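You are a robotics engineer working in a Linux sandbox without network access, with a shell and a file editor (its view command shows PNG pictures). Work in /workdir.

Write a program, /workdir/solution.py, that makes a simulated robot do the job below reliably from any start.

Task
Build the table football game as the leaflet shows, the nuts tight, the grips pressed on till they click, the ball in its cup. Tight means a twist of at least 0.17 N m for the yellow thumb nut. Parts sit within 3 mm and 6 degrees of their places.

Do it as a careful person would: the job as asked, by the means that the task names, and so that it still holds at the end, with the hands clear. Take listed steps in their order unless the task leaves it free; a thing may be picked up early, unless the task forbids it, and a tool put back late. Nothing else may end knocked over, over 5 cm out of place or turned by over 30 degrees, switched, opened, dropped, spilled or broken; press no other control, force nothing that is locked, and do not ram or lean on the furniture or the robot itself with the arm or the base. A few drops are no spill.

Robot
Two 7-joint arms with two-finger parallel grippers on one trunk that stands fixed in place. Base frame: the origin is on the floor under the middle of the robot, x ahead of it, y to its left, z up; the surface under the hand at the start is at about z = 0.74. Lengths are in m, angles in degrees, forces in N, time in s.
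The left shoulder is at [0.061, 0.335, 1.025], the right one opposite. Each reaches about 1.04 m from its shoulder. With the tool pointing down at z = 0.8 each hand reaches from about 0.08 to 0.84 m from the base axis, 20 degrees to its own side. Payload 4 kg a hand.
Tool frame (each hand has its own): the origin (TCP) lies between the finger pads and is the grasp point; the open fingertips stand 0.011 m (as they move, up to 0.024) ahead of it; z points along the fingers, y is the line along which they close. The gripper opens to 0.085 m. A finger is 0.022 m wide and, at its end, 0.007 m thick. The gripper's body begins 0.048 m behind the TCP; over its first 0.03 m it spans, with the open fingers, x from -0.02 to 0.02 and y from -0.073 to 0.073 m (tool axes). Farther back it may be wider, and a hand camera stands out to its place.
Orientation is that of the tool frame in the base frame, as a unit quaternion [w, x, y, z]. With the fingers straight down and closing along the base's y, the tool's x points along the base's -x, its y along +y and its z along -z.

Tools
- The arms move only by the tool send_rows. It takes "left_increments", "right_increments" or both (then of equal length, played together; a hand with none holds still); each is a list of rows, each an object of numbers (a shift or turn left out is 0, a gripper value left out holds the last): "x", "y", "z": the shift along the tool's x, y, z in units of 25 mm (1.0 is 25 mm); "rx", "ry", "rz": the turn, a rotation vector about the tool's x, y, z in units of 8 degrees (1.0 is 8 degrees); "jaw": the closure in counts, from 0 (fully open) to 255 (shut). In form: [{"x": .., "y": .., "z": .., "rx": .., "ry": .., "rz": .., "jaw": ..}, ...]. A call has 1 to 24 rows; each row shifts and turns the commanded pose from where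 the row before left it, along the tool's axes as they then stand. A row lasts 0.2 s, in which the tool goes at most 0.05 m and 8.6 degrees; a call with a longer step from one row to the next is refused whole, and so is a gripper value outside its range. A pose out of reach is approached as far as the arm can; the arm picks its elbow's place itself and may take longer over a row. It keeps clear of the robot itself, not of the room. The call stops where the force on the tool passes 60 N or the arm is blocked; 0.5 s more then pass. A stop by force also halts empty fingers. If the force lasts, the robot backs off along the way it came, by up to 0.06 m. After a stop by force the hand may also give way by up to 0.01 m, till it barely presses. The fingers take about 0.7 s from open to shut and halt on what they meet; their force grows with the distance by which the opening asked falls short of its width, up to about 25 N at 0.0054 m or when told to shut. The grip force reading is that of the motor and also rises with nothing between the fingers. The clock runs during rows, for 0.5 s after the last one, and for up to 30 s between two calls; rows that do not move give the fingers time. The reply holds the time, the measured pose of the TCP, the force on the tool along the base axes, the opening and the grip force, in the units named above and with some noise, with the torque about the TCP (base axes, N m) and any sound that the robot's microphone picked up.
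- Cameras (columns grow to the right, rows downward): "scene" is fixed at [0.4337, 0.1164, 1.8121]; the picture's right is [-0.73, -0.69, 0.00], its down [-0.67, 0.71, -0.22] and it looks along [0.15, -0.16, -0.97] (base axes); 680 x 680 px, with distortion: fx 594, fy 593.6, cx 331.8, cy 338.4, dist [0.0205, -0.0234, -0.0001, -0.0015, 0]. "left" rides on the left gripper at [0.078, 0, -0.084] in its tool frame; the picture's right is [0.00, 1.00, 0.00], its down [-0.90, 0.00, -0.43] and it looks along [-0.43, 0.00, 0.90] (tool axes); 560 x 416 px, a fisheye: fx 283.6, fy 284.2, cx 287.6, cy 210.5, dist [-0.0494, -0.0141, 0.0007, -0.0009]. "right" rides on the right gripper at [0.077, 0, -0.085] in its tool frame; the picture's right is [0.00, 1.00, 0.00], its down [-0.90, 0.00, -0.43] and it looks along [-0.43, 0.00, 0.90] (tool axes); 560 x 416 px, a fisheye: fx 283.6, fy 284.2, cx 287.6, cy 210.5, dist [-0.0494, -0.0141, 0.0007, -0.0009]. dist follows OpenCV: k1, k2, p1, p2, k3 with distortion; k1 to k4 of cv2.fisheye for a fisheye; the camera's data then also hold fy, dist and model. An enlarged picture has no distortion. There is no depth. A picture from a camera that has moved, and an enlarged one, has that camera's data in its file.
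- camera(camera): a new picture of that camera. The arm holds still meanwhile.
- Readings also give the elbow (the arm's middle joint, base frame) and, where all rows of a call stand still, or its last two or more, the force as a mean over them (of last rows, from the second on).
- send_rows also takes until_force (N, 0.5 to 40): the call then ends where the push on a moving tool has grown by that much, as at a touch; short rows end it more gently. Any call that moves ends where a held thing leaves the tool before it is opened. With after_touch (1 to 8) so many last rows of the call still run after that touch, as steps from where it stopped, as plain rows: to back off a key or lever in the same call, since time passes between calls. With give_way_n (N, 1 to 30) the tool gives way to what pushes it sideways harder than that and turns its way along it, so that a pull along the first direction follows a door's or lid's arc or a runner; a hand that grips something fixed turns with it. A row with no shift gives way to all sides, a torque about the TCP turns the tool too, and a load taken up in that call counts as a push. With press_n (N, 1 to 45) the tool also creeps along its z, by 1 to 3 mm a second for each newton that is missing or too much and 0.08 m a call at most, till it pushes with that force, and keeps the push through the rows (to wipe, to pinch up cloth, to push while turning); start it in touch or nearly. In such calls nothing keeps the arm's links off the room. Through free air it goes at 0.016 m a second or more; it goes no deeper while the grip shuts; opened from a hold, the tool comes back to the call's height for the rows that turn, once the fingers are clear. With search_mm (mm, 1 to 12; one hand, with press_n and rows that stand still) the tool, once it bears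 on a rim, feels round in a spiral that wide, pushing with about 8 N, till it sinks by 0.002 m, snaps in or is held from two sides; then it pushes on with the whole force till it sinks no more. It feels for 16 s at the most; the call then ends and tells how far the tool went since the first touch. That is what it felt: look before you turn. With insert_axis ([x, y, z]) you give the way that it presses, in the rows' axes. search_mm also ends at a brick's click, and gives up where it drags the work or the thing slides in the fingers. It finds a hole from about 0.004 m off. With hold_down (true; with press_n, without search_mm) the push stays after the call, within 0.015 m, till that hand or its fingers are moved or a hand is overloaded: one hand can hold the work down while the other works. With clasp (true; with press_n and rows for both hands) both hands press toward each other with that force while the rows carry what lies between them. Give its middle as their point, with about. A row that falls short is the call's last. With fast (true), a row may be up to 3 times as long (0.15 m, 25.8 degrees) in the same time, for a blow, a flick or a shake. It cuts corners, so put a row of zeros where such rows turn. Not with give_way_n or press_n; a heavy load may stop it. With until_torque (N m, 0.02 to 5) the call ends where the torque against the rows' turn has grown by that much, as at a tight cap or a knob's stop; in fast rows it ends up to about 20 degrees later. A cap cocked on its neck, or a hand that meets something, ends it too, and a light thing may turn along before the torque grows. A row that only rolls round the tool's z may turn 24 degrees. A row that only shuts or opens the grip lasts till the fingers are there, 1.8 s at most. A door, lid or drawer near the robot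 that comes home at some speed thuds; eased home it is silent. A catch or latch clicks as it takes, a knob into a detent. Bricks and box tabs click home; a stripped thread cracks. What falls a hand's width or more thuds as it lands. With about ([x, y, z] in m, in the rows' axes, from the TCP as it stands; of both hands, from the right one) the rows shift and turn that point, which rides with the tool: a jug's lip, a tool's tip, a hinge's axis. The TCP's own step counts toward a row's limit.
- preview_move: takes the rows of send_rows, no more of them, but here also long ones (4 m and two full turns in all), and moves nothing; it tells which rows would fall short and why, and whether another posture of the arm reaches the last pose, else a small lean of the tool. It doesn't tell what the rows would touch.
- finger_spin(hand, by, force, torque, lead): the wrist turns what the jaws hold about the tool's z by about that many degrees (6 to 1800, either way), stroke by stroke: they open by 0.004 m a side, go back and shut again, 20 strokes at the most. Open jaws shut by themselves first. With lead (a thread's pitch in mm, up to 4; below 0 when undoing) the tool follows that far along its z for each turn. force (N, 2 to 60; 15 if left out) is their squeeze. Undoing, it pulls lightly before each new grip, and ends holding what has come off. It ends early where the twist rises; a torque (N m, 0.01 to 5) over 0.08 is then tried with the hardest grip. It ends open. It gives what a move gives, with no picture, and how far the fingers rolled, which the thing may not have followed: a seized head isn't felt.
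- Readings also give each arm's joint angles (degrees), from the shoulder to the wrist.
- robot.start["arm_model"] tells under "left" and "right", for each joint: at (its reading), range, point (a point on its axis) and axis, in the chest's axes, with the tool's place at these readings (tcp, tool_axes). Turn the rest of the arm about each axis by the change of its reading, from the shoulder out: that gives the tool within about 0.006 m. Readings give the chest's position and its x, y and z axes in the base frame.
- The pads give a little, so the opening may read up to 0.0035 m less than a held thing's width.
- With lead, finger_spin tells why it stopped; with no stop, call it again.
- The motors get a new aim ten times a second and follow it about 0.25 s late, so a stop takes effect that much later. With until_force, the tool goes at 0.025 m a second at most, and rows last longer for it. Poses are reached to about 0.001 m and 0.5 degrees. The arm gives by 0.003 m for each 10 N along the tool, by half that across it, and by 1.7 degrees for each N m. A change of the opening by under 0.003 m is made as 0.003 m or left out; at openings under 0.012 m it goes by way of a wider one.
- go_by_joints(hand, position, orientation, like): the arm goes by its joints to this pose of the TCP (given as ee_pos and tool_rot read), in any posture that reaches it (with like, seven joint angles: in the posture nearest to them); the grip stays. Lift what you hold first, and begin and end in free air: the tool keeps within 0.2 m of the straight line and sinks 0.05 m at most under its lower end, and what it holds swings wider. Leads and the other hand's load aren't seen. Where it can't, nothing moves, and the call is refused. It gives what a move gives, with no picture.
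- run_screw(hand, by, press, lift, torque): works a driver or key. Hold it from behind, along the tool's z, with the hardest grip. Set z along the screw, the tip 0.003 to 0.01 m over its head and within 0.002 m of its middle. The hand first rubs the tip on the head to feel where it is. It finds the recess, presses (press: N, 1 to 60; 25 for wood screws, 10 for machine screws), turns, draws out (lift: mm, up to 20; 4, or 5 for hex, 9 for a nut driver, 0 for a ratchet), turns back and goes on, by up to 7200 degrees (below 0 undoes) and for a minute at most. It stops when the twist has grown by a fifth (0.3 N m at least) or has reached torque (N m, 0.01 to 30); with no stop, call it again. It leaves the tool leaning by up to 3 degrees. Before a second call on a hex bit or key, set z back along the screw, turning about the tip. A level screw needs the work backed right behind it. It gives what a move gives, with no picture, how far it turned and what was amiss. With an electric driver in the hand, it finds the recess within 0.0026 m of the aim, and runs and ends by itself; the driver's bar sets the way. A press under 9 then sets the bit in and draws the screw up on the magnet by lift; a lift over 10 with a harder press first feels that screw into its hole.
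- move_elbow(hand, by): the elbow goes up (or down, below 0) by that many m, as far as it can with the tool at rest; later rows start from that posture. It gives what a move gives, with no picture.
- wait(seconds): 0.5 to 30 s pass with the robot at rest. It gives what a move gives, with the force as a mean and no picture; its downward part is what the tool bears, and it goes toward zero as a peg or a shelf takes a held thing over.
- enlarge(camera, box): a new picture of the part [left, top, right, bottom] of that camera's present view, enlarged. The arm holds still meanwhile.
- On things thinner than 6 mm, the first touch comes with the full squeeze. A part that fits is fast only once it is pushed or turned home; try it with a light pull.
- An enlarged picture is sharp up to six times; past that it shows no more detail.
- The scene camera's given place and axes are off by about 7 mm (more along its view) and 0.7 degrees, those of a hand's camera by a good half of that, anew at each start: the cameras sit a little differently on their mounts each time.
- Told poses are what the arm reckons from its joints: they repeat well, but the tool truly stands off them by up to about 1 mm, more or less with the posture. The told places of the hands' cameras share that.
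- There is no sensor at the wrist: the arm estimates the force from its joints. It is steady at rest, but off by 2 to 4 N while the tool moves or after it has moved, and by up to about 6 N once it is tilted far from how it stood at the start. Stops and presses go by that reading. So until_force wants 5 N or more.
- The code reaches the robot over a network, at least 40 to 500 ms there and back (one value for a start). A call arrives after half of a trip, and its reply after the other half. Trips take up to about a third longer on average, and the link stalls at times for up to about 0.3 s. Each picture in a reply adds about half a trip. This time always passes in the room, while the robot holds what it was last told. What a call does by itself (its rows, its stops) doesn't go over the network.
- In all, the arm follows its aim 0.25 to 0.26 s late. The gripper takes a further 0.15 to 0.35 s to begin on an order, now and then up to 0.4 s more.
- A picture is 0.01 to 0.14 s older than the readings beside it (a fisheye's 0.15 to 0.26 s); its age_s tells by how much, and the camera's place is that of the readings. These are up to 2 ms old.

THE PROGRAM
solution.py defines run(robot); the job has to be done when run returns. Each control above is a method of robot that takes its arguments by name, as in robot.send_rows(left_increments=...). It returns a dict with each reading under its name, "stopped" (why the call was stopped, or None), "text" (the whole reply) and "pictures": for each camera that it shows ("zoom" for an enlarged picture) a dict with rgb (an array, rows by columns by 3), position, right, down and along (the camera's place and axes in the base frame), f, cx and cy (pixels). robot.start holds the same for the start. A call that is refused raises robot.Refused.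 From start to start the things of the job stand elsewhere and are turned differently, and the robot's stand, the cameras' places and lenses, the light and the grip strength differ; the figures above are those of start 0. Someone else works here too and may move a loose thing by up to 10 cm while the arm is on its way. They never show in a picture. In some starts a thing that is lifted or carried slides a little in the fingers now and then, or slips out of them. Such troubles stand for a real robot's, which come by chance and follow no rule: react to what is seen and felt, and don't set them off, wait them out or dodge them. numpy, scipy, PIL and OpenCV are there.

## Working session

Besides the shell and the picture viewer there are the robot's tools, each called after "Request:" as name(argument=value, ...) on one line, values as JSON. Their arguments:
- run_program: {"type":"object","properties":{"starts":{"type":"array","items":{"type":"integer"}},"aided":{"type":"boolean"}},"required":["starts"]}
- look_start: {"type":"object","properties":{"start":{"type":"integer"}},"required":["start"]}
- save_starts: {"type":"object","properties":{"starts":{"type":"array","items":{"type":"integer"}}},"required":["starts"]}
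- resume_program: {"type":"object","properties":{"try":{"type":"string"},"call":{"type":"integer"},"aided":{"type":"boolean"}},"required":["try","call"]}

Start 0 reads:
time_s: 0.0
left_ee_pos: [0.5371, 0.0841, 0.9948]
left_tool_rot: [0.0, -0.001, 1.0, 0.0]
left_force: [0.0, 0.0, 0.0]
left_torque: [0.0, 0.0, 0.0]
left_opening: 0.0853
left_grasp_force: 0.1
left_joint angles: [12.1, 36.3, -28.6, 69.3, 16.8, 78.4, 140.6]
left_elbow: [0.302, 0.2839, 1.3659]
right_ee_pos: [0.5418, -0.4435, 1.0216]
right_tool_rot: [0.001, -0.001, 1.0, -0.001]
right_force: [0.0, 0.0, 0.0]
right_torque: [0.0, 0.0, 0.0]
right_opening: 0.0853
right_grasp_force: 0.2
right_joint angles: [22.8, 37.7, 67.6, 77.9, -34.5, 86.3, -137.8]
right_elbow: [0.3051, -0.2369, 1.354]
chest position: [-0.0001, 0.0002, 1.0248]
chest axes: [[1.0, 0.0004, 0.0], [-0.0004, 1.0, 0.0], [0.0, 0.0, 1.0]]
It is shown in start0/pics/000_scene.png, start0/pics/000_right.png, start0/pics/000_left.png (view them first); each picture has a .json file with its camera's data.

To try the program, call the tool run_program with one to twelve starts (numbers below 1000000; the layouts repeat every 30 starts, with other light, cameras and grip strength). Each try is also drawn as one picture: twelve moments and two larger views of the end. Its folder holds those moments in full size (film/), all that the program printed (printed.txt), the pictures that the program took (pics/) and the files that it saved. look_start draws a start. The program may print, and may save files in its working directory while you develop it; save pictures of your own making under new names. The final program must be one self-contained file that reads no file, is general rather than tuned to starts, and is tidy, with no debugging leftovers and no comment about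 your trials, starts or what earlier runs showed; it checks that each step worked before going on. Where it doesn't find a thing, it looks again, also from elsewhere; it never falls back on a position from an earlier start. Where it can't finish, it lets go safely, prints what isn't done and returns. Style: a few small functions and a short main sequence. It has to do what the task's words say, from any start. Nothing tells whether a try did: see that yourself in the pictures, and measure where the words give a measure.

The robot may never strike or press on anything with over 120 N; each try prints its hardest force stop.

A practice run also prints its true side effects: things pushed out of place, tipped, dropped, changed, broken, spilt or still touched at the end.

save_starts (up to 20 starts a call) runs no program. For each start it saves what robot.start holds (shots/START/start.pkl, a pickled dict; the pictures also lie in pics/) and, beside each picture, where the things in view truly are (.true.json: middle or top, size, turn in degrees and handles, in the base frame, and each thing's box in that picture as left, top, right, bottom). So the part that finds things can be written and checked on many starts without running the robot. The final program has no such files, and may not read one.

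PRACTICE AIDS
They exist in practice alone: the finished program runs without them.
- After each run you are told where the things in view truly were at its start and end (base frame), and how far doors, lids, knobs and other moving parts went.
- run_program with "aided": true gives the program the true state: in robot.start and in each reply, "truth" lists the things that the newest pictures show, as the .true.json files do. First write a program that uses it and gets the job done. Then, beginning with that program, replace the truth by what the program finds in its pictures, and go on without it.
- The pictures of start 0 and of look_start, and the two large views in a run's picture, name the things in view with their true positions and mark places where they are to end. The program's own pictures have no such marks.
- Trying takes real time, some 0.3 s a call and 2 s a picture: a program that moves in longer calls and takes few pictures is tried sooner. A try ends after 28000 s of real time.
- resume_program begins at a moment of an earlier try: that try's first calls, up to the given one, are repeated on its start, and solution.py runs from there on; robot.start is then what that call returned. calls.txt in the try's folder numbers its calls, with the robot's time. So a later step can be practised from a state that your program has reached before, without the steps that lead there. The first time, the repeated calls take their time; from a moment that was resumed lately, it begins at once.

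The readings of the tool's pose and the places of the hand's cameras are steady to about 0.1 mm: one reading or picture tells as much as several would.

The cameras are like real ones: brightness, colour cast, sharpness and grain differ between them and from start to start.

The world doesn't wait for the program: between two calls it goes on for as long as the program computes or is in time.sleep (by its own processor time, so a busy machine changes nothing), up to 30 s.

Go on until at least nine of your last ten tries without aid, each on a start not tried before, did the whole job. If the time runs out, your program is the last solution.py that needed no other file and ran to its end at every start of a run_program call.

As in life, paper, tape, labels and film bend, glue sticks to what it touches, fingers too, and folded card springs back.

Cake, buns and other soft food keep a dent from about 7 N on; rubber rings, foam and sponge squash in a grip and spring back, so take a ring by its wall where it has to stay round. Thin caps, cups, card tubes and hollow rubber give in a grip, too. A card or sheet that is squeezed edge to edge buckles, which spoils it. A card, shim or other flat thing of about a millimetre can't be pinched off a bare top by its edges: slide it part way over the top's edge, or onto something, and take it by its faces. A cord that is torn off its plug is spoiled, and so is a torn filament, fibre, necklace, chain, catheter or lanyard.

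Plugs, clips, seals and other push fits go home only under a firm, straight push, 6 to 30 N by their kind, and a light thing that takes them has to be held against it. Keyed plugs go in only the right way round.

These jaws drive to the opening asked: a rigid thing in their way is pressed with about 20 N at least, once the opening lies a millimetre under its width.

```bash
cd /workdir; ls -laR . | head -50; cat start0/pics/*.json; nproc; free -g; python3 -c "import cv2, numpy, scipy; print(cv2.__version__, numpy.__version__, scipy.__version__)"
```

```text
.:
total 16
drwxr-xr-x  4 agent agent 4096 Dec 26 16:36 .
drwxr-xr-x 22 root  root  4096 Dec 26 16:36 ..
drwxr-xr-x  2 agent agent 4096 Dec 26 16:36 pics
drwxr-xr-x  3 agent agent 4096 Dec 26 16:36 start0

./pics:
total 8
drwxr-xr-x 2 agent agent 4096 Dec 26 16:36 .
drwxr-xr-x 4 agent agent 4096 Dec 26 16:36 ..

./start0:
total 12
drwxr-xr-x 3 agent agent 4096 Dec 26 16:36 .
drwxr-xr-x 4 agent agent 4096 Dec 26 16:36 ..
drwxr-xr-x 2 agent agent 4096 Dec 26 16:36 pics

./start0/pics:
total 1408
drwxr-xr-x 2 agent agent   4096 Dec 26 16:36 .
drwxr-xr-x 3 agent agent   4096 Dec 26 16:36 ..
-rw-r--r-- 1 agent agent    269 Jan  1  1970 000_left.json
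-rw-r--r-- 1 agent agent 329051 Jan  1  1970 000_left.png
-rw-r--r-- 1 agent agent    276 Jan  1  1970 000_right.json
-rw-r--r-- 1 agent agent 357096 Jan  1  1970 000_right.png
-rw-r--r-- 1 agent agent    279 Jan  1  1970 000_scene.json
-rw-r--r-- 1 agent agent 727027 Jan  1  1970 000_scene.png
{"position": [0.4587, 0.0839, 1.0784], "right": [-0.0006, 1.0, 0.0002], "down": [0.9028, 0.0005, 0.43], "along": [0.43, 0.0004, -0.9028], "f": 283.6, "cx": 287.6, "cy": 210.5, "fy": 284.2, "dist": [-0.0494, -0.0141, 0.0007, -0.0009], "model": "fisheye", "age_s": 0.228}{"position": [0.4647, -0.4432, 1.1062], "right": [-0.0007, 1.0, -0.0011], "down": [0.9023, 0.0011, 0.4311], "along": [0.4311, -0.0007, -0.9023], "f": 283.6, "cx": 287.6, "cy": 210.5, "fy": 284.2, "dist": [-0.0494, -0.0141, 0.0007, -0.0009], "model": "fisheye", "age_s": 0.238}{"position": [0.4337, 0.1164, 1.8121], "right": [-0.7272, -0.6864, 0.0], "down": [-0.6688, 0.7086, -0.2247], "along": [0.1542, -0.1634, -0.9744], "f": 594.0, "cx": 331.8, "cy": 338.4, "fy": 593.6, "dist": [0.0205, -0.0234, -0.0001, -0.0015, 0], "model": "radial", "age_s": 0.105}2
               total        used        free      shared  buff/cache   available
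Mem:               3           0           3           0           0           3
Swap:              0           0           0
4.12.0 2.3.5 1.16.1
```

View /workdir/start0/pics/000_scene.png

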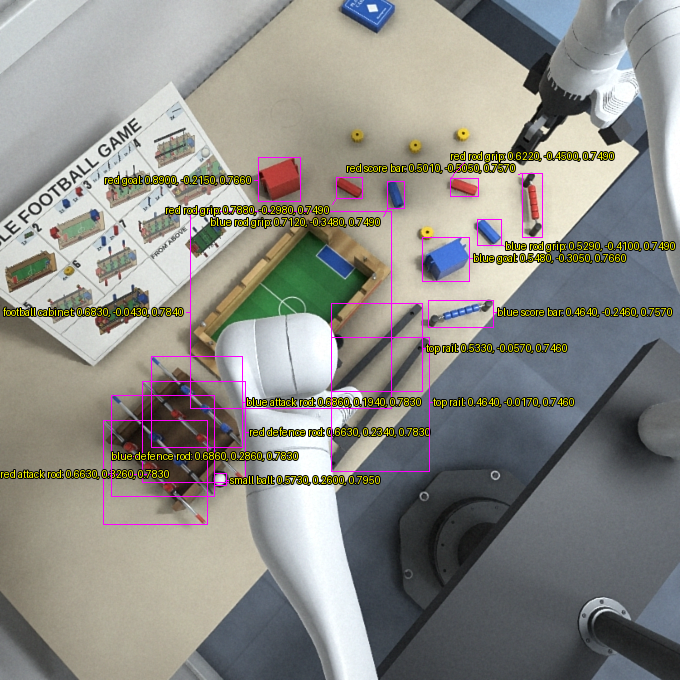

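View /workdir/start0/pics/000_right.png

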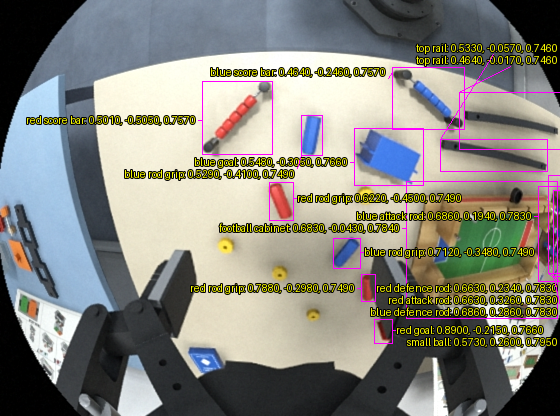

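View /workdir/start0/pics/000_left.png

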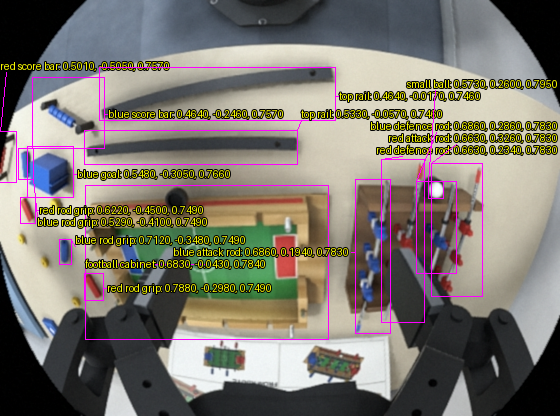

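Request:
save_starts(starts=[0,1,2,3,4,5,6,7,8,9,10,11,12,13,14,15,16,17,18,19])

```text
shots/0: start.pkl, pics/000_scene.true.json, pics/000_right.true.json, pics/000_left.true.json
shots/1: start.pkl, pics/000_scene.true.json, pics/000_right.true.json, pics/000_left.true.json
shots/2: start.pkl, pics/000_scene.true.json, pics/000_right.true.json, pics/000_left.true.json
shots/3: start.pkl, pics/000_scene.true.json, pics/000_right.true.json, pics/000_left.true.json
shots/4: start.pkl, pics/000_scene.true.json, pics/000_right.true.json, pics/000_left.true.json
shots/5: start.pkl, pics/000_scene.true.json, pics/000_right.true.json, pics/000_left.true.json
shots/6: start.pkl, pics/000_scene.true.json, pics/000_right.true.json, pics/000_left.true.json
shots/7: start.pkl, pics/000_scene.true.json, pics/000_right.true.json, pics/000_left.true.json
shots/8: start.pkl, pics/000_scene.true.json, pics/000_right.true.json, pics/000_left.true.json
shots/9: start.pkl, pics/000_scene.true.json, pics/000_right.true.json, pics/000_left.true.json
shots/10: start.pkl, pics/000_scene.true.json, pics/000_right.true.json, pics/000_left.true.json
shots/11: start.pkl, pics/000_scene.true.json, pics/000_right.true.json, pics/000_left.true.json
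shots/12: start.pkl, pics/000_scene.true.json, pics/000_right.true.json, pics/000_left.true.json
shots/13: start.pkl, pics/000_scene.true.json, pics/000_right.true.json, pics/000_left.true.json
shots/14: start.pkl, pics/000_scene.true.json, pics/000_right.true.json, pics/000_left.true.json
shots/15: start.pkl, pics/000_scene.true.json, pics/000_right.true.json, pics/000_left.true.json
shots/16: start.pkl, pics/000_scene.true.json, pics/000_right.true.json, pics/000_left.true.json
shots/17: start.pkl, pics/000_scene.true.json, pics/000_right.true.json, pics/000_left.true.json
shots/18: start.pkl, pics/000_scene.true.json, pics/000_right.true.json, pics/000_left.true.json
shots/19: start.pkl, pics/000_scene.true.json, pics/000_right.true.json, pics/000_left.true.json
```

Request:
look_start(start=1)

```text
time_s: 0.0
left_ee_pos: [0.4355, 0.149, 1.0612]
left_tool_rot: [0.001, 0.0, 1.0, 0.002]
left_force: [0.0, 0.0, 0.0]
left_torque: [0.0, 0.0, 0.0]
left_opening: 0.0852
left_grasp_force: 0.0
left_joint angles: [8.4, 16.6, -23.5, 85.5, 6.9, 79.3, 147.7]
left_elbow: [0.178, 0.3188, 1.4289]
right_ee_pos: [0.4773, -0.2597, 1.0829]
right_tool_rot: [0.001, 0.0, 1.0, 0.0]
right_force: [0.0, 0.0, 0.0]
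right_torque: [0.0, 0.0, 0.0]
right_opening: 0.0852
right_grasp_force: 0.0
right_joint angles: [-34.6, 33.7, -78.6, 80.2, 33.0, 91.9, 139.5]
right_elbow: [0.2418, -0.4679, 1.378]
chest position: [-0.0001, 0.0001, 1.0249]
chest axes: [[1.0, 0.0004, 0.0], [-0.0004, 1.0, 0.0], [0.0, 0.0, 1.0]]
pictures: runs/002_start1/pics/000_scene.png, runs/002_start1/pics/000_right.png, runs/002_start1/pics/000_left.png
```

```bash
cd /workdir; ls shots/0 shots/0/pics; cat shots/0/pics/000_scene.true.json; echo; python3 -c "
import pickle
d=pickle.load(open('shots/0/start.pkl','rb'))
for k,v in d.items():
    if k=='pictures':
        for c,p in v.items(): print(c,{kk:(vv if kk!='rgb' else vv.shape) for kk,vv in p.items()})
    else: print(k,repr(v))
"
```

```text
shots/0:
pics
start.pkl

shots/0/pics:
000_left.json
000_left.png
000_left.true.json
000_right.json
000_right.png
000_right.true.json
000_scene.json
000_scene.png
000_scene.true.json
{"time_s": 0.0, "things": [{"name": "football cabinet", "centre": [0.683, -0.043, 0.784], "size": [0.362, 0.214, 0.088], "yaw": -88.0, "tilt": 0, "foot_top_z": [0.74, 0.828], "box": [190, 211, 391, 408]}, {"name": "red defence rod", "centre": [0.663, 0.234, 0.783], "size": [0.011, 0.06, 0.247], "yaw": -90.0, "tilt": 90, "foot_top_z": [0.753, 0.812], "box": [142, 381, 245, 482]}, {"name": "blue attack rod", "centre": [0.686, 0.194, 0.783], "size": [0.011, 0.06, 0.247], "yaw": 90.0, "tilt": 90, "foot_top_z": [0.753, 0.812], "box": [151, 356, 242, 447]}, {"name": "red attack rod", "centre": [0.663, 0.326, 0.783], "size": [0.011, 0.06, 0.247], "yaw": -90.0, "tilt": 90, "foot_top_z": [0.753, 0.812], "box": [103, 420, 207, 524]}, {"name": "blue defence rod", "centre": [0.686, 0.286, 0.783], "size": [0.011, 0.06, 0.247], "yaw": 90.0, "tilt": 90, "foot_top_z":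 [0.753, 0.812], "box": [111, 395, 214, 496]}, {"name": "red goal", "centre": [0.89, -0.215, 0.766], "size": [0.042, 0.074, 0.052], "yaw": 156.0, "tilt": 0, "foot_top_z": [0.74, 0.792], "box": [258, 157, 300, 201]}, {"name": "red score bar", "centre": [0.501, -0.505, 0.757], "size": [0.014, 0.118, 0.035], "yaw": -135.0, "tilt": 0, "foot_top_z": [0.74, 0.775], "box": [522, 173, 542, 237]}, {"name": "top rail", "centre": [0.464, -0.017, 0.746], "size": [0.304, 0.014, 0.012], "yaw": 95.0, "tilt": 0, "foot_top_z": [0.74, 0.752], "box": [331, 337, 429, 471]}, {"name": "blue goal", "centre": [0.548, -0.305, 0.766], "size": [0.042, 0.074, 0.052], "yaw": 161.0, "tilt": 0, "foot_top_z": [0.74, 0.792], "box": [422, 237, 469, 281]}, {"name": "blue score bar", "centre": [0.464, -0.246, 0.757], "size": [0.014, 0.118, 0.035], "yaw": -31.0, "tilt": 0, "foot_top_z": [0.74, 0.775], "box": [428, 300, 493, 327]}, {"name": "top rail", "centre": [0.533, -0.057, 0.746], "size": [0.304, 0.014, 0.012], "yaw": -92.0, "tilt": 0, "foot_top_z": [0.74, 0.752], "box": [331, 303, 422, 391]}, {"name": "small ball", "centre": [0.573, 0.26, 0.795], "size": [0.019, 0.019, 0.019], "yaw": -90.0, "tilt": 0, "foot_top_z": [0.786, 0.805], "box": [214, 473, 226, 485]}, {"name": "red rod grip", "centre": [0.788, -0.298, 0.749], "size": [0.02, 0.02, 0.05], "yaw": -80.0, "tilt": 90, "foot_top_z": [0.736, 0.762], "box": [336, 177, 362, 198]}, {"name": "blue rod grip", "centre": [0.712, -0.348, 0.749], "size": [0.02, 0.02, 0.05], "yaw": 60.0, "tilt": 90, "foot_top_z": [0.736, 0.762], "box": [387, 181, 404, 208]}, {"name": "red rod grip", "centre": [0.622, -0.45, 0.749], "size": [0.02, 0.02, 0.05], "yaw": -70.0, "tilt": 90, "foot_top_z": [0.736, 0.762], "box": [450, 178, 478, 196]}, {"name": "blue rod grip", "centre":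 [0.529, -0.41, 0.749], "size": [0.02, 0.02, 0.05], "yaw": 81.0, "tilt": 90, "foot_top_z": [0.736, 0.762], "box": [477, 219, 501, 245]}]}
stopped None
text 'time_s: 0.0\nleft_ee_pos: [0.5371, 0.0841, 0.9948]\nleft_tool_rot: [0.0, -0.001, 1.0, 0.0]\nleft_force: [0.0, 0.0, 0.0]\nleft_torque: [0.0, 0.0, 0.0]\nleft_opening: 0.0853\nleft_grasp_force: 0.1\nleft_joint angles: [12.1, 36.3, -28.6, 69.3, 16.8, 78.4, 140.6]\nleft_elbow: [0.302, 0.2839, 1.3659]\nright_ee_pos: [0.5418, -0.4435, 1.0216]\nright_tool_rot: [0.001, -0.001, 1.0, -0.001]\nright_force: [0.0, 0.0, 0.0]\nright_torque: [0.0, 0.0, 0.0]\nright_opening: 0.0853\nright_grasp_force: 0.2\nright_joint angles: [22.8, 37.7, 67.6, 77.9, -34.5, 86.3, -137.8]\nright_elbow: [0.3051, -0.2369, 1.354]\nchest position: [-0.0001, 0.0002, 1.0248]\nchest axes: [[1.0, 0.0004, 0.0], [-0.0004, 1.0, 0.0], [0.0, 0.0, 1.0]]'
time_s 0.0
left_ee_pos [0.5371, 0.0841, 0.9948]
left_tool_rot [0.0, -0.001, 1.0, 0.0]
left_force [0.0, 0.0, 0.0]
left_torque [0.0, 0.0, 0.0]
left_opening 0.0853
left_grasp_force 0.1
left_joint angles [12.1, 36.3, -28.6, 69.3, 16.8, 78.4, 140.6]
left_elbow [0.302, 0.2839, 1.3659]
right_ee_pos [0.5418, -0.4435, 1.0216]
right_tool_rot [0.001, -0.001, 1.0, -0.001]
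right_force [0.0, 0.0, 0.0]
right_torque [0.0, 0.0, 0.0]
right_opening 0.0853
right_grasp_force 0.2
right_joint angles [22.8, 37.7, 67.6, 77.9, -34.5, 86.3, -137.8]
right_elbow [0.3051, -0.2369, 1.354]
chest position [-0.0001, 0.0002, 1.0248]
chest axes [[1.0, 0.0004, 0.0], [-0.0004, 1.0, 0.0], [0.0, 0.0, 1.0]]
scene {'position': array([0.4337, 0.1164, 1.8121]), 'right': array([-0.7272, -0.6864,  0.    ]), 'down': array([-0.6688,  0.7086, -0.2247]), 'along': array([ 0.1542, -0.1634, -0.9744]), 'f': 594.0, 'cx': 331.8, 'cy': 338.4, 'fy': 593.6, 'dist': array([ 0.0205, -0.0234, -0.0001, -0.0015,  0.    ]), 'model': 'radial', 'age_s': 0.105, 'rgb': (680, 680, 3)}
right {'position': array([ 0.4647, -0.4432,  1.1062]), 'right': array([-7.0e-04,  1.0e+00, -1.1e-03]), 'down': array([0.9023, 0.0011, 0.4311]), 'along': array([ 4.311e-01, -7.000e-04, -9.023e-01]), 'f': 283.6, 'cx': 287.6, 'cy': 210.5, 'fy': 284.2, 'dist': array([-0.0494, -0.0141,  0.0007, -0.0009]), 'model': 'fisheye', 'age_s': 0.238, 'rgb': (416, 560, 3)}
left {'position': array([0.4587, 0.0839, 1.0784]), 'right': array([-6.e-04,  1.e+00,  2.e-04]), 'down': array([9.028e-01, 5.000e-04, 4.300e-01]), 'along': array([ 4.300e-01,  4.000e-04, -9.028e-01]), 'f': 283.6, 'cx': 287.6, 'cy': 210.5, 'fy': 284.2, 'dist': array([-0.0494, -0.0141,  0.0007, -0.0009]), 'model': 'fisheye', 'age_s': 0.228, 'rgb': (416, 560, 3)}
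arm_model {'left': {'at': [12.11, 36.31, -28.62, 69.26, 16.83, 78.41, 140.64], 'range': [[-175.0, 175.0], [-126.0, 126.0], [-175.0, 175.0], [2.0, 145.0], [-175.0, 175.0], [-117.0, 117.0], [-175.0, 175.0]], 'point': [[0.06, 0.33, -0.1284], [0.0611, 0.3353, 0.0], [0.1843, 0.3154, 0.1695], [0.3025, 0.2843, 0.3409], [0.4569, 0.1499, 0.3009], [0.537, 0.0841, 0.2796], [0.537, 0.0839, 0.1122]], 'axis': [[0.0, 0.0, -1.0], [0.2098, 0.9778, 0.0], [0.5789, -0.1242, 0.8059], [0.5615, 0.7773, -0.2836], [0.7579, -0.6207, -0.2007], [0.6336, 0.7737, 0.0001], [0.0002, 0.0, -1.0]], 'slides': [False, False, False, False, False, False, False], 'tcp': [0.537, 0.0839, -0.0299], 'tool_axes': [[-1.0, -0.0007, -0.0002], [-0.0007, 1.0, 0.0], [0.0002, 0.0, -1.0]]}, 'right': {'at': [22.76, 37.66, 67.57, 77.9, -34.46, 86.33, -137.79], 'range': [[-175.0, 175.0], [-126.0, 126.0], [-175.0, 175.0], [2.0, 145.0], [-175.0, 175.0], [-117.0, 117.0], [-175.0, 175.0]], 'point': [[0.06, -0.33, -0.1284], [0.0621, -0.335, 0.0], [0.1831, -0.2911, 0.1666], [0.3049, -0.2374, 0.3295], [0.4626, -0.3729, 0.313], [0.5411, -0.4437, 0.3064], [0.5415, -0.4438, 0.139]], 'axis': [[0.0, 0.0, 1.0], [-0.3868, 0.9222, 0.0], [-0.5634, -0.2363, -0.7917], [0.5272, 0.6349, -0.5647], [-0.7401, 0.6697, 0.062], [0.671, 0.7415, 0.0001], [-0.0016, 0.0013, 1.0]], 'slides': [False, False, False, False, False, False, False], 'tcp': [0.5417, -0.444, -0.0031], 'tool_axes': [[-1.0, -0.0011, -0.0016], [-0.0011, 1.0, -0.0013], [0.0016, -0.0013, -1.0]]}}
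```

View /workdir/runs/002_start1/pics/000_scene.png

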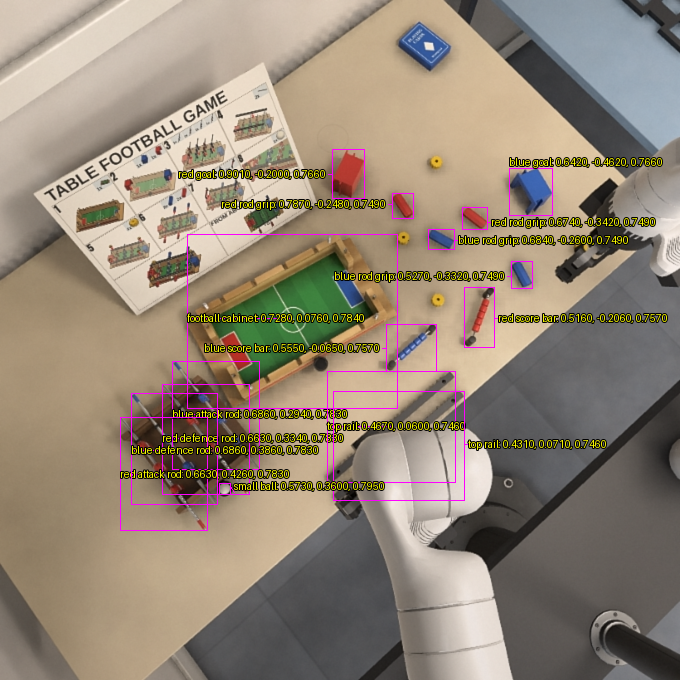

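Request:
save_starts(starts=[20,21,22,23,24,25,26,27,28,29])

```text
shots/20: start.pkl, pics/000_scene.true.json, pics/000_right.true.json, pics/000_left.true.json
shots/21: start.pkl, pics/000_scene.true.json, pics/000_right.true.json, pics/000_left.true.json
shots/22: start.pkl, pics/000_scene.true.json, pics/000_right.true.json, pics/000_left.true.json
shots/23: start.pkl, pics/000_scene.true.json, pics/000_right.true.json, pics/000_left.true.json
shots/24: start.pkl, pics/000_scene.true.json, pics/000_right.true.json, pics/000_left.true.json
shots/25: start.pkl, pics/000_scene.true.json, pics/000_right.true.json, pics/000_left.true.json
shots/26: start.pkl, pics/000_scene.true.json, pics/000_right.true.json, pics/000_left.true.json
shots/27: start.pkl, pics/000_scene.true.json, pics/000_right.true.json, pics/000_left.true.json
shots/28: start.pkl, pics/000_scene.true.json, pics/000_right.true.json, pics/000_left.true.json
shots/29: start.pkl, pics/000_scene.true.json, pics/000_right.true.json, pics/000_left.true.json
```

```bash
cd /workdir; cat > solution.py <<'E'
import numpy as np, cv2
def run(robot):
    def z(name, cam, box):
        r = robot.enlarge(camera=cam, box=box)
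        p = r['pictures']['zoom']
        print(name, p['rgb'].shape, {k:v for k,v in p.items() if k!='rgb'})
    z('a','scene',[30,60,320,320])
    z('a','scene',[40,170,160,290])
    z('a','scene',[110,130,230,250])
    z('a','scene',[190,70,310,190])
    z('a','scene',[110,210,230,330])
    z('a','scene',[190,140,310,260])
    z('a','scene',[180,220,400,410])
    z('a','scene',[110,350,280,530])
    z('a','scene',[320,130,560,370])
    r=robot.camera(camera='left')
    print(r['text']); print(r.keys())
    print(r.get('truth'))
E
```

```text
(no output)
```

Request:
run_program(starts=[1], aided=true)

```text
start 1: the program ran to its end; ended at 2 s after 10 calls; force stops 0; side effects: none; picture: runs/004_start1/film.png
truly, at the start (base frame, m): football cabinet middle [0.728, 0.076, 0.784], turned -100.0 degrees; red defence rod middle [0.663, 0.334, 0.783], turned -90.0 degrees; blue attack rod middle [0.686, 0.294, 0.783], turned 90.0 degrees; red attack rod middle [0.663, 0.426, 0.783], turned -90.0 degrees; blue defence rod middle [0.686, 0.386, 0.783], turned 90.0 degrees; red goal middle [0.901, -0.2, 0.766], turned -154.0 degrees; red score bar middle [0.516, -0.206, 0.757], turned 28.0 degrees; top rail middle [0.467, 0.06, 0.746], turned -90.0 degrees; blue goal middle [0.642, -0.462, 0.766], turned -104.0 degrees; blue score bar middle [0.555, -0.065, 0.757], turned -178.0 degrees; top rail middle [0.431, 0.071, 0.746], turned -91.0 degrees; small ball middle [0.573, 0.36, 0.795], turned -90.0 degrees; red rod grip middle [0.787, -0.248, 0.749], turned -99.0 degrees; blue rod grip middle [0.684, -0.26, 0.749], turned 109.0 degrees; red rod grip middle [0.674, -0.342, 0.749], turned -81.0 degrees; blue rod grip middle [0.527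, -0.332, 0.749], turned 74.0 degrees
truly, at the end (base frame, m): football cabinet middle [0.728, 0.076, 0.784], turned -100.0 degrees; red defence rod middle [0.663, 0.334, 0.783], turned -90.0 degrees; blue attack rod middle [0.686, 0.294, 0.783], turned 90.0 degrees; red attack rod middle [0.663, 0.426, 0.783], turned -90.0 degrees; blue defence rod middle [0.686, 0.386, 0.783], turned 90.0 degrees; red goal middle [0.901, -0.2, 0.766], turned -154.0 degrees; red score bar middle [0.516, -0.206, 0.757], turned 28.0 degrees; top rail middle [0.467, 0.06, 0.746], turned -90.0 degrees; blue goal middle [0.642, -0.462, 0.766], turned -104.0 degrees; blue score bar middle [0.555, -0.065, 0.757], turned -178.0 degrees; top rail middle [0.431, 0.071, 0.746], turned -91.0 degrees; small ball middle [0.573, 0.36, 0.795], turned -90.0 degrees; red rod grip middle [0.787, -0.248, 0.749], turned -99.0 degrees; blue rod grip middle [0.684, -0.26, 0.749], turned 109.0 degrees; red rod grip middle [0.674, -0.342, 0.749], turned -81.0 degrees; blue rod grip middle [0.527, -0.332, 0.749], turned 74.0 degrees
  0.6244, -0.2261]), 'along': array([ 0.1735, -0.1449, -0.9741]), 'f': 1642.8, 'cx': 33.4, 'cy': 589.9, 'age_s': 0.112}
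taken
dict_keys(['stopped', 'text', 'taken', 'truth', 'pictures'])
[{'name': 'football cabinet', 'centre': [0.728, 0.076, 0.784], 'size': [0.362, 0.214, 0.088], 'yaw': -100.0, 'tilt': 0, 'foot_top_z': [0.74, 0.828]}, {'name': 'red defence rod', 'centre': [0.663, 0.334, 0.783], 'size': [0.011, 0.06, 0.247], 'yaw': -90.0, 'tilt': 90, 'foot_top_z': [0.753, 0.812]}, {'name': 'blue attack rod', 'centre': [0.686, 0.294, 0.783], 'size': [0.011, 0.06, 0.247], 'yaw': 90.0, 'tilt': 90, 'foot_top_z': [0.753, 0.812]}, {'name': 'red attack rod', 'centre': [0.663, 0.426, 0.783], 'size': [0.011, 0.06, 0.247], 'yaw': -90.0, 'tilt': 90, 'foot_top_z': [0.753, 0.812]}, {'name': 'blue defence rod', 'centre': [0.686, 0.386, 0.783], 'size': [0.011, 0.06, 0.247], 'yaw': 90.0, 'tilt': 90, 'foot_top_z': [0.753, 0.812]}, {'name': 'red goal', 'centre': [0.901, -0.2, 0.766], 'size': [0.042, 0.074, 0.052], 'yaw': -154.0, 'tilt': 0, 'foot_top_z': [0.74, 0.792]}, {'name': 'red score bar', 'centre': [0.516, -0.206, 0.757], 'size': [0.014, 0.118, 0.035], 'yaw': 28.0, 'tilt': 0, 'foot_top_z': [0.74, 0.775]}, {'name': 'top rail', 'centre': [0.467, 0.06, 0.746], 'size': [0.304, 0.014, 0.012], 'yaw': -90.0, 'tilt': 0, 'foot_top_z': [0.74, 0.752]}, {'name': 'blue goal', 'centre': [0.642, -0.462, 0.766], 'size': [0.042, 0.074, 0.052], 'yaw': -104.0, 'tilt': 0, 'foot_top_z': [0.74, 0.792]}, {'name': 'blue score bar', 'centre': [0.555, -0.065, 0.757], 'size': [0.014, 0.118, 0.035], 'yaw': -178.0, 'tilt': 0, 'foot_top_z': [0.74, 0.775]}, {'name': 'top rail', 'centre': [0.431, 0.071, 0.746], 'size': [0.304, 0.014, 0.012], 'yaw': -91.0, 'tilt': 0, 'foot_top_z': [0.74, 0.752]}, {'name': 'small ball', 'centre': [0.573, 0.36, 0.795], 'size': [0.019, 0.019, 0.019], 'yaw': -90.0, 'tilt': 0, 'foot_top_z': [0.786, 0.805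]}, {'name': 'red rod grip', 'centre': [0.787, -0.248, 0.749], 'size': [0.02, 0.02, 0.05], 'yaw': -99.0, 'tilt': 90, 'foot_top_z': [0.736, 0.762]}, {'name': 'blue rod grip', 'centre': [0.684, -0.26, 0.749], 'size': [0.02, 0.02, 0.05], 'yaw': 109.0, 'tilt': 90, 'foot_top_z': [0.736, 0.762]}, {'name': 'red rod grip', 'centre': [0.674, -0.342, 0.749], 'size': [0.02, 0.02, 0.05], 'yaw': -81.0, 'tilt': 90, 'foot_top_z': [0.736, 0.762]}, {'name': 'blue rod grip', 'centre': [0.527, -0.332, 0.749], 'size': [0.02, 0.02, 0.05], 'yaw': 74.0, 'tilt': 90, 'foot_top_z': [0.736, 0.762]}]
```

```bash
cd /workdir; ls -R runs/004_start1; cat runs/004_start1/printed.txt | head -12 | cut -c1-400; cat runs/004_start1/calls.txt
```

```text
runs/004_start1:
calls.txt
film
film.png
pics
printed.txt
solution.py

runs/004_start1/film:
00_0s.png
01_0s.png
02_0s.png
03_0s.png
04_0s.png
05_0s.png
06_2s.png
07_2s.png
08_2s.png
09_2s.png
10_2s.png
11_2s.png

runs/004_start1/pics:
000_left.json
000_left.png
000_right.json
000_right.png
000_scene.json
000_scene.png
001_zoom.json
001_zoom.png
002_zoom.json
002_zoom.png
003_zoom.json
003_zoom.png
004_zoom.json
004_zoom.png
005_zoom.json
005_zoom.png
006_zoom.json
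006_zoom.png
007_zoom.json
007_zoom.png
008_zoom.json
008_zoom.png
009_zoom.json
009_zoom.png
010_left.json
010_left.png
a (680, 680, 3) {'position': array([0.4811, 0.1984, 1.8334]), 'right': array([-0.641 , -0.7675,  0.    ]), 'down': array([-0.7476,  0.6244, -0.2261]), 'along': array([ 0.1735, -0.1449, -0.9741]), 'f': 1366.6, 'cx': 707.2, 'cy': 688.6, 'age_s': 0.084}
a (680, 680, 3) {'position': array([0.4811, 0.1984, 1.8334]), 'right': array([-0.641 , -0.7675,  0.    ]), 'down': array([-0.7476,  0.6244, -0.2261]), 'along': array([ 0.1735, -0.1449, -0.9741]), 'f': 3291.3, 'cx': 1649.4, 'cy': 953.4, 'age_s': 0.108}
a (680, 680, 3) {'position': array([0.4811, 0.1984, 1.8334]), 'right': array([-0.641 , -0.7675,  0.    ]), 'down': array([-0.7476,  0.6244, -0.2261]), 'along': array([ 0.1735, -0.1449, -0.9741]), 'f': 3291.3, 'cx': 1254.6, 'cy': 1180.4, 'age_s': 0.081}
a (680, 680, 3) {'position': array([0.4811, 0.1984, 1.8334]), 'right': array([-0.641 , -0.7675,  0.    ]), 'down': array([-0.7476,  0.6244, -0.2261]), 'along': array([ 0.1735, -0.1449, -0.9741]), 'f': 3291.3, 'cx': 802.1, 'cy': 1520.1, 'age_s': 0.111}
a (680, 680, 3) {'position': array([0.4811, 0.1984, 1.8334]), 'right': array([-0.641 , -0.7675,  0.    ]), 'down': array([-0.7476,  0.6244, -0.2261]), 'along': array([ 0.1735, -0.1449, -0.9741]), 'f': 3289.0, 'cx': 1254.9, 'cy': 727.3, 'age_s': 0.075}
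a (680, 680, 3) {'position': array([0.4811, 0.1984, 1.8334]), 'right': array([-0.641 , -0.7675,  0.    ]), 'down': array([-0.7476,  0.6244, -0.2261]), 'along': array([ 0.1735, -0.1449, -0.9741]), 'f': 3289.0, 'cx': 802.7, 'cy': 1124.1, 'age_s': 0.078}
a (680, 680, 3) {'position': array([0.4811, 0.1984, 1.8334]), 'right': array([-0.641 , -0.7675,  0.    ]), 'down': array([-0.7476,  0.6244, -0.2261]), 'along': array([ 0.1735, -0.1449, -0.9741]), 'f': 1794.5, 'cx': 468.8, 'cy': 412.3, 'age_s': 0.098}
a (680, 680, 3) {'position': array([0.4811, 0.1984, 1.8334]), 'right': array([-0.641 , -0.7675,  0.    ]), 'down': array([-0.7476,  0.6244, -0.2261]), 'along': array([ 0.1735, -0.1449, -0.9741]), 'f': 2192.7, 'cx': 855.4, 'cy': -44.0, 'age_s': 0.118}
a (680, 680, 3) {'position': array([0.4811, 0.1984, 1.8334]), 'right': array([-0.641 , -0.7675,  0.    ]), 'down': array([-0.7476,  0.6244, -0.2261]), 'along': array([ 0.1735, -0.1449, -0.9741]), 'f': 1642.8, 'cx': 33.4, 'cy': 589.9, 'age_s': 0.112}
taken
dict_keys(['stopped', 'text', 'taken', 'truth', 'pictures'])
[{'name': 'football cabinet', 'centre': [0.728, 0.076, 0.784], 'size': [0.362, 0.214, 0.088], 'yaw': -100.0, 'tilt': 0, 'foot_top_z': [0.74, 0.828]}, {'name': 'red defence rod', 'centre': [0.663, 0.334, 0.783], 'size': [0.011, 0.06, 0.247], 'yaw': -90.0, 'tilt': 90, 'foot_top_z': [0.753, 0.812]}, {'name': 'blue attack rod', 'centre': [0.686, 0.294, 0.783], 'size': [0.011, 0.06, 0.247], 'yaw': 90.0
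1 0.1 s enlarge
2 0.4 s enlarge
3 0.6 s enlarge
4 0.9 s enlarge
5 1.1 s enlarge
6 1.4 s enlarge
7 1.6 s enlarge
8 1.8 s enlarge
9 2.1 s enlarge
10 2.3 s camera
```

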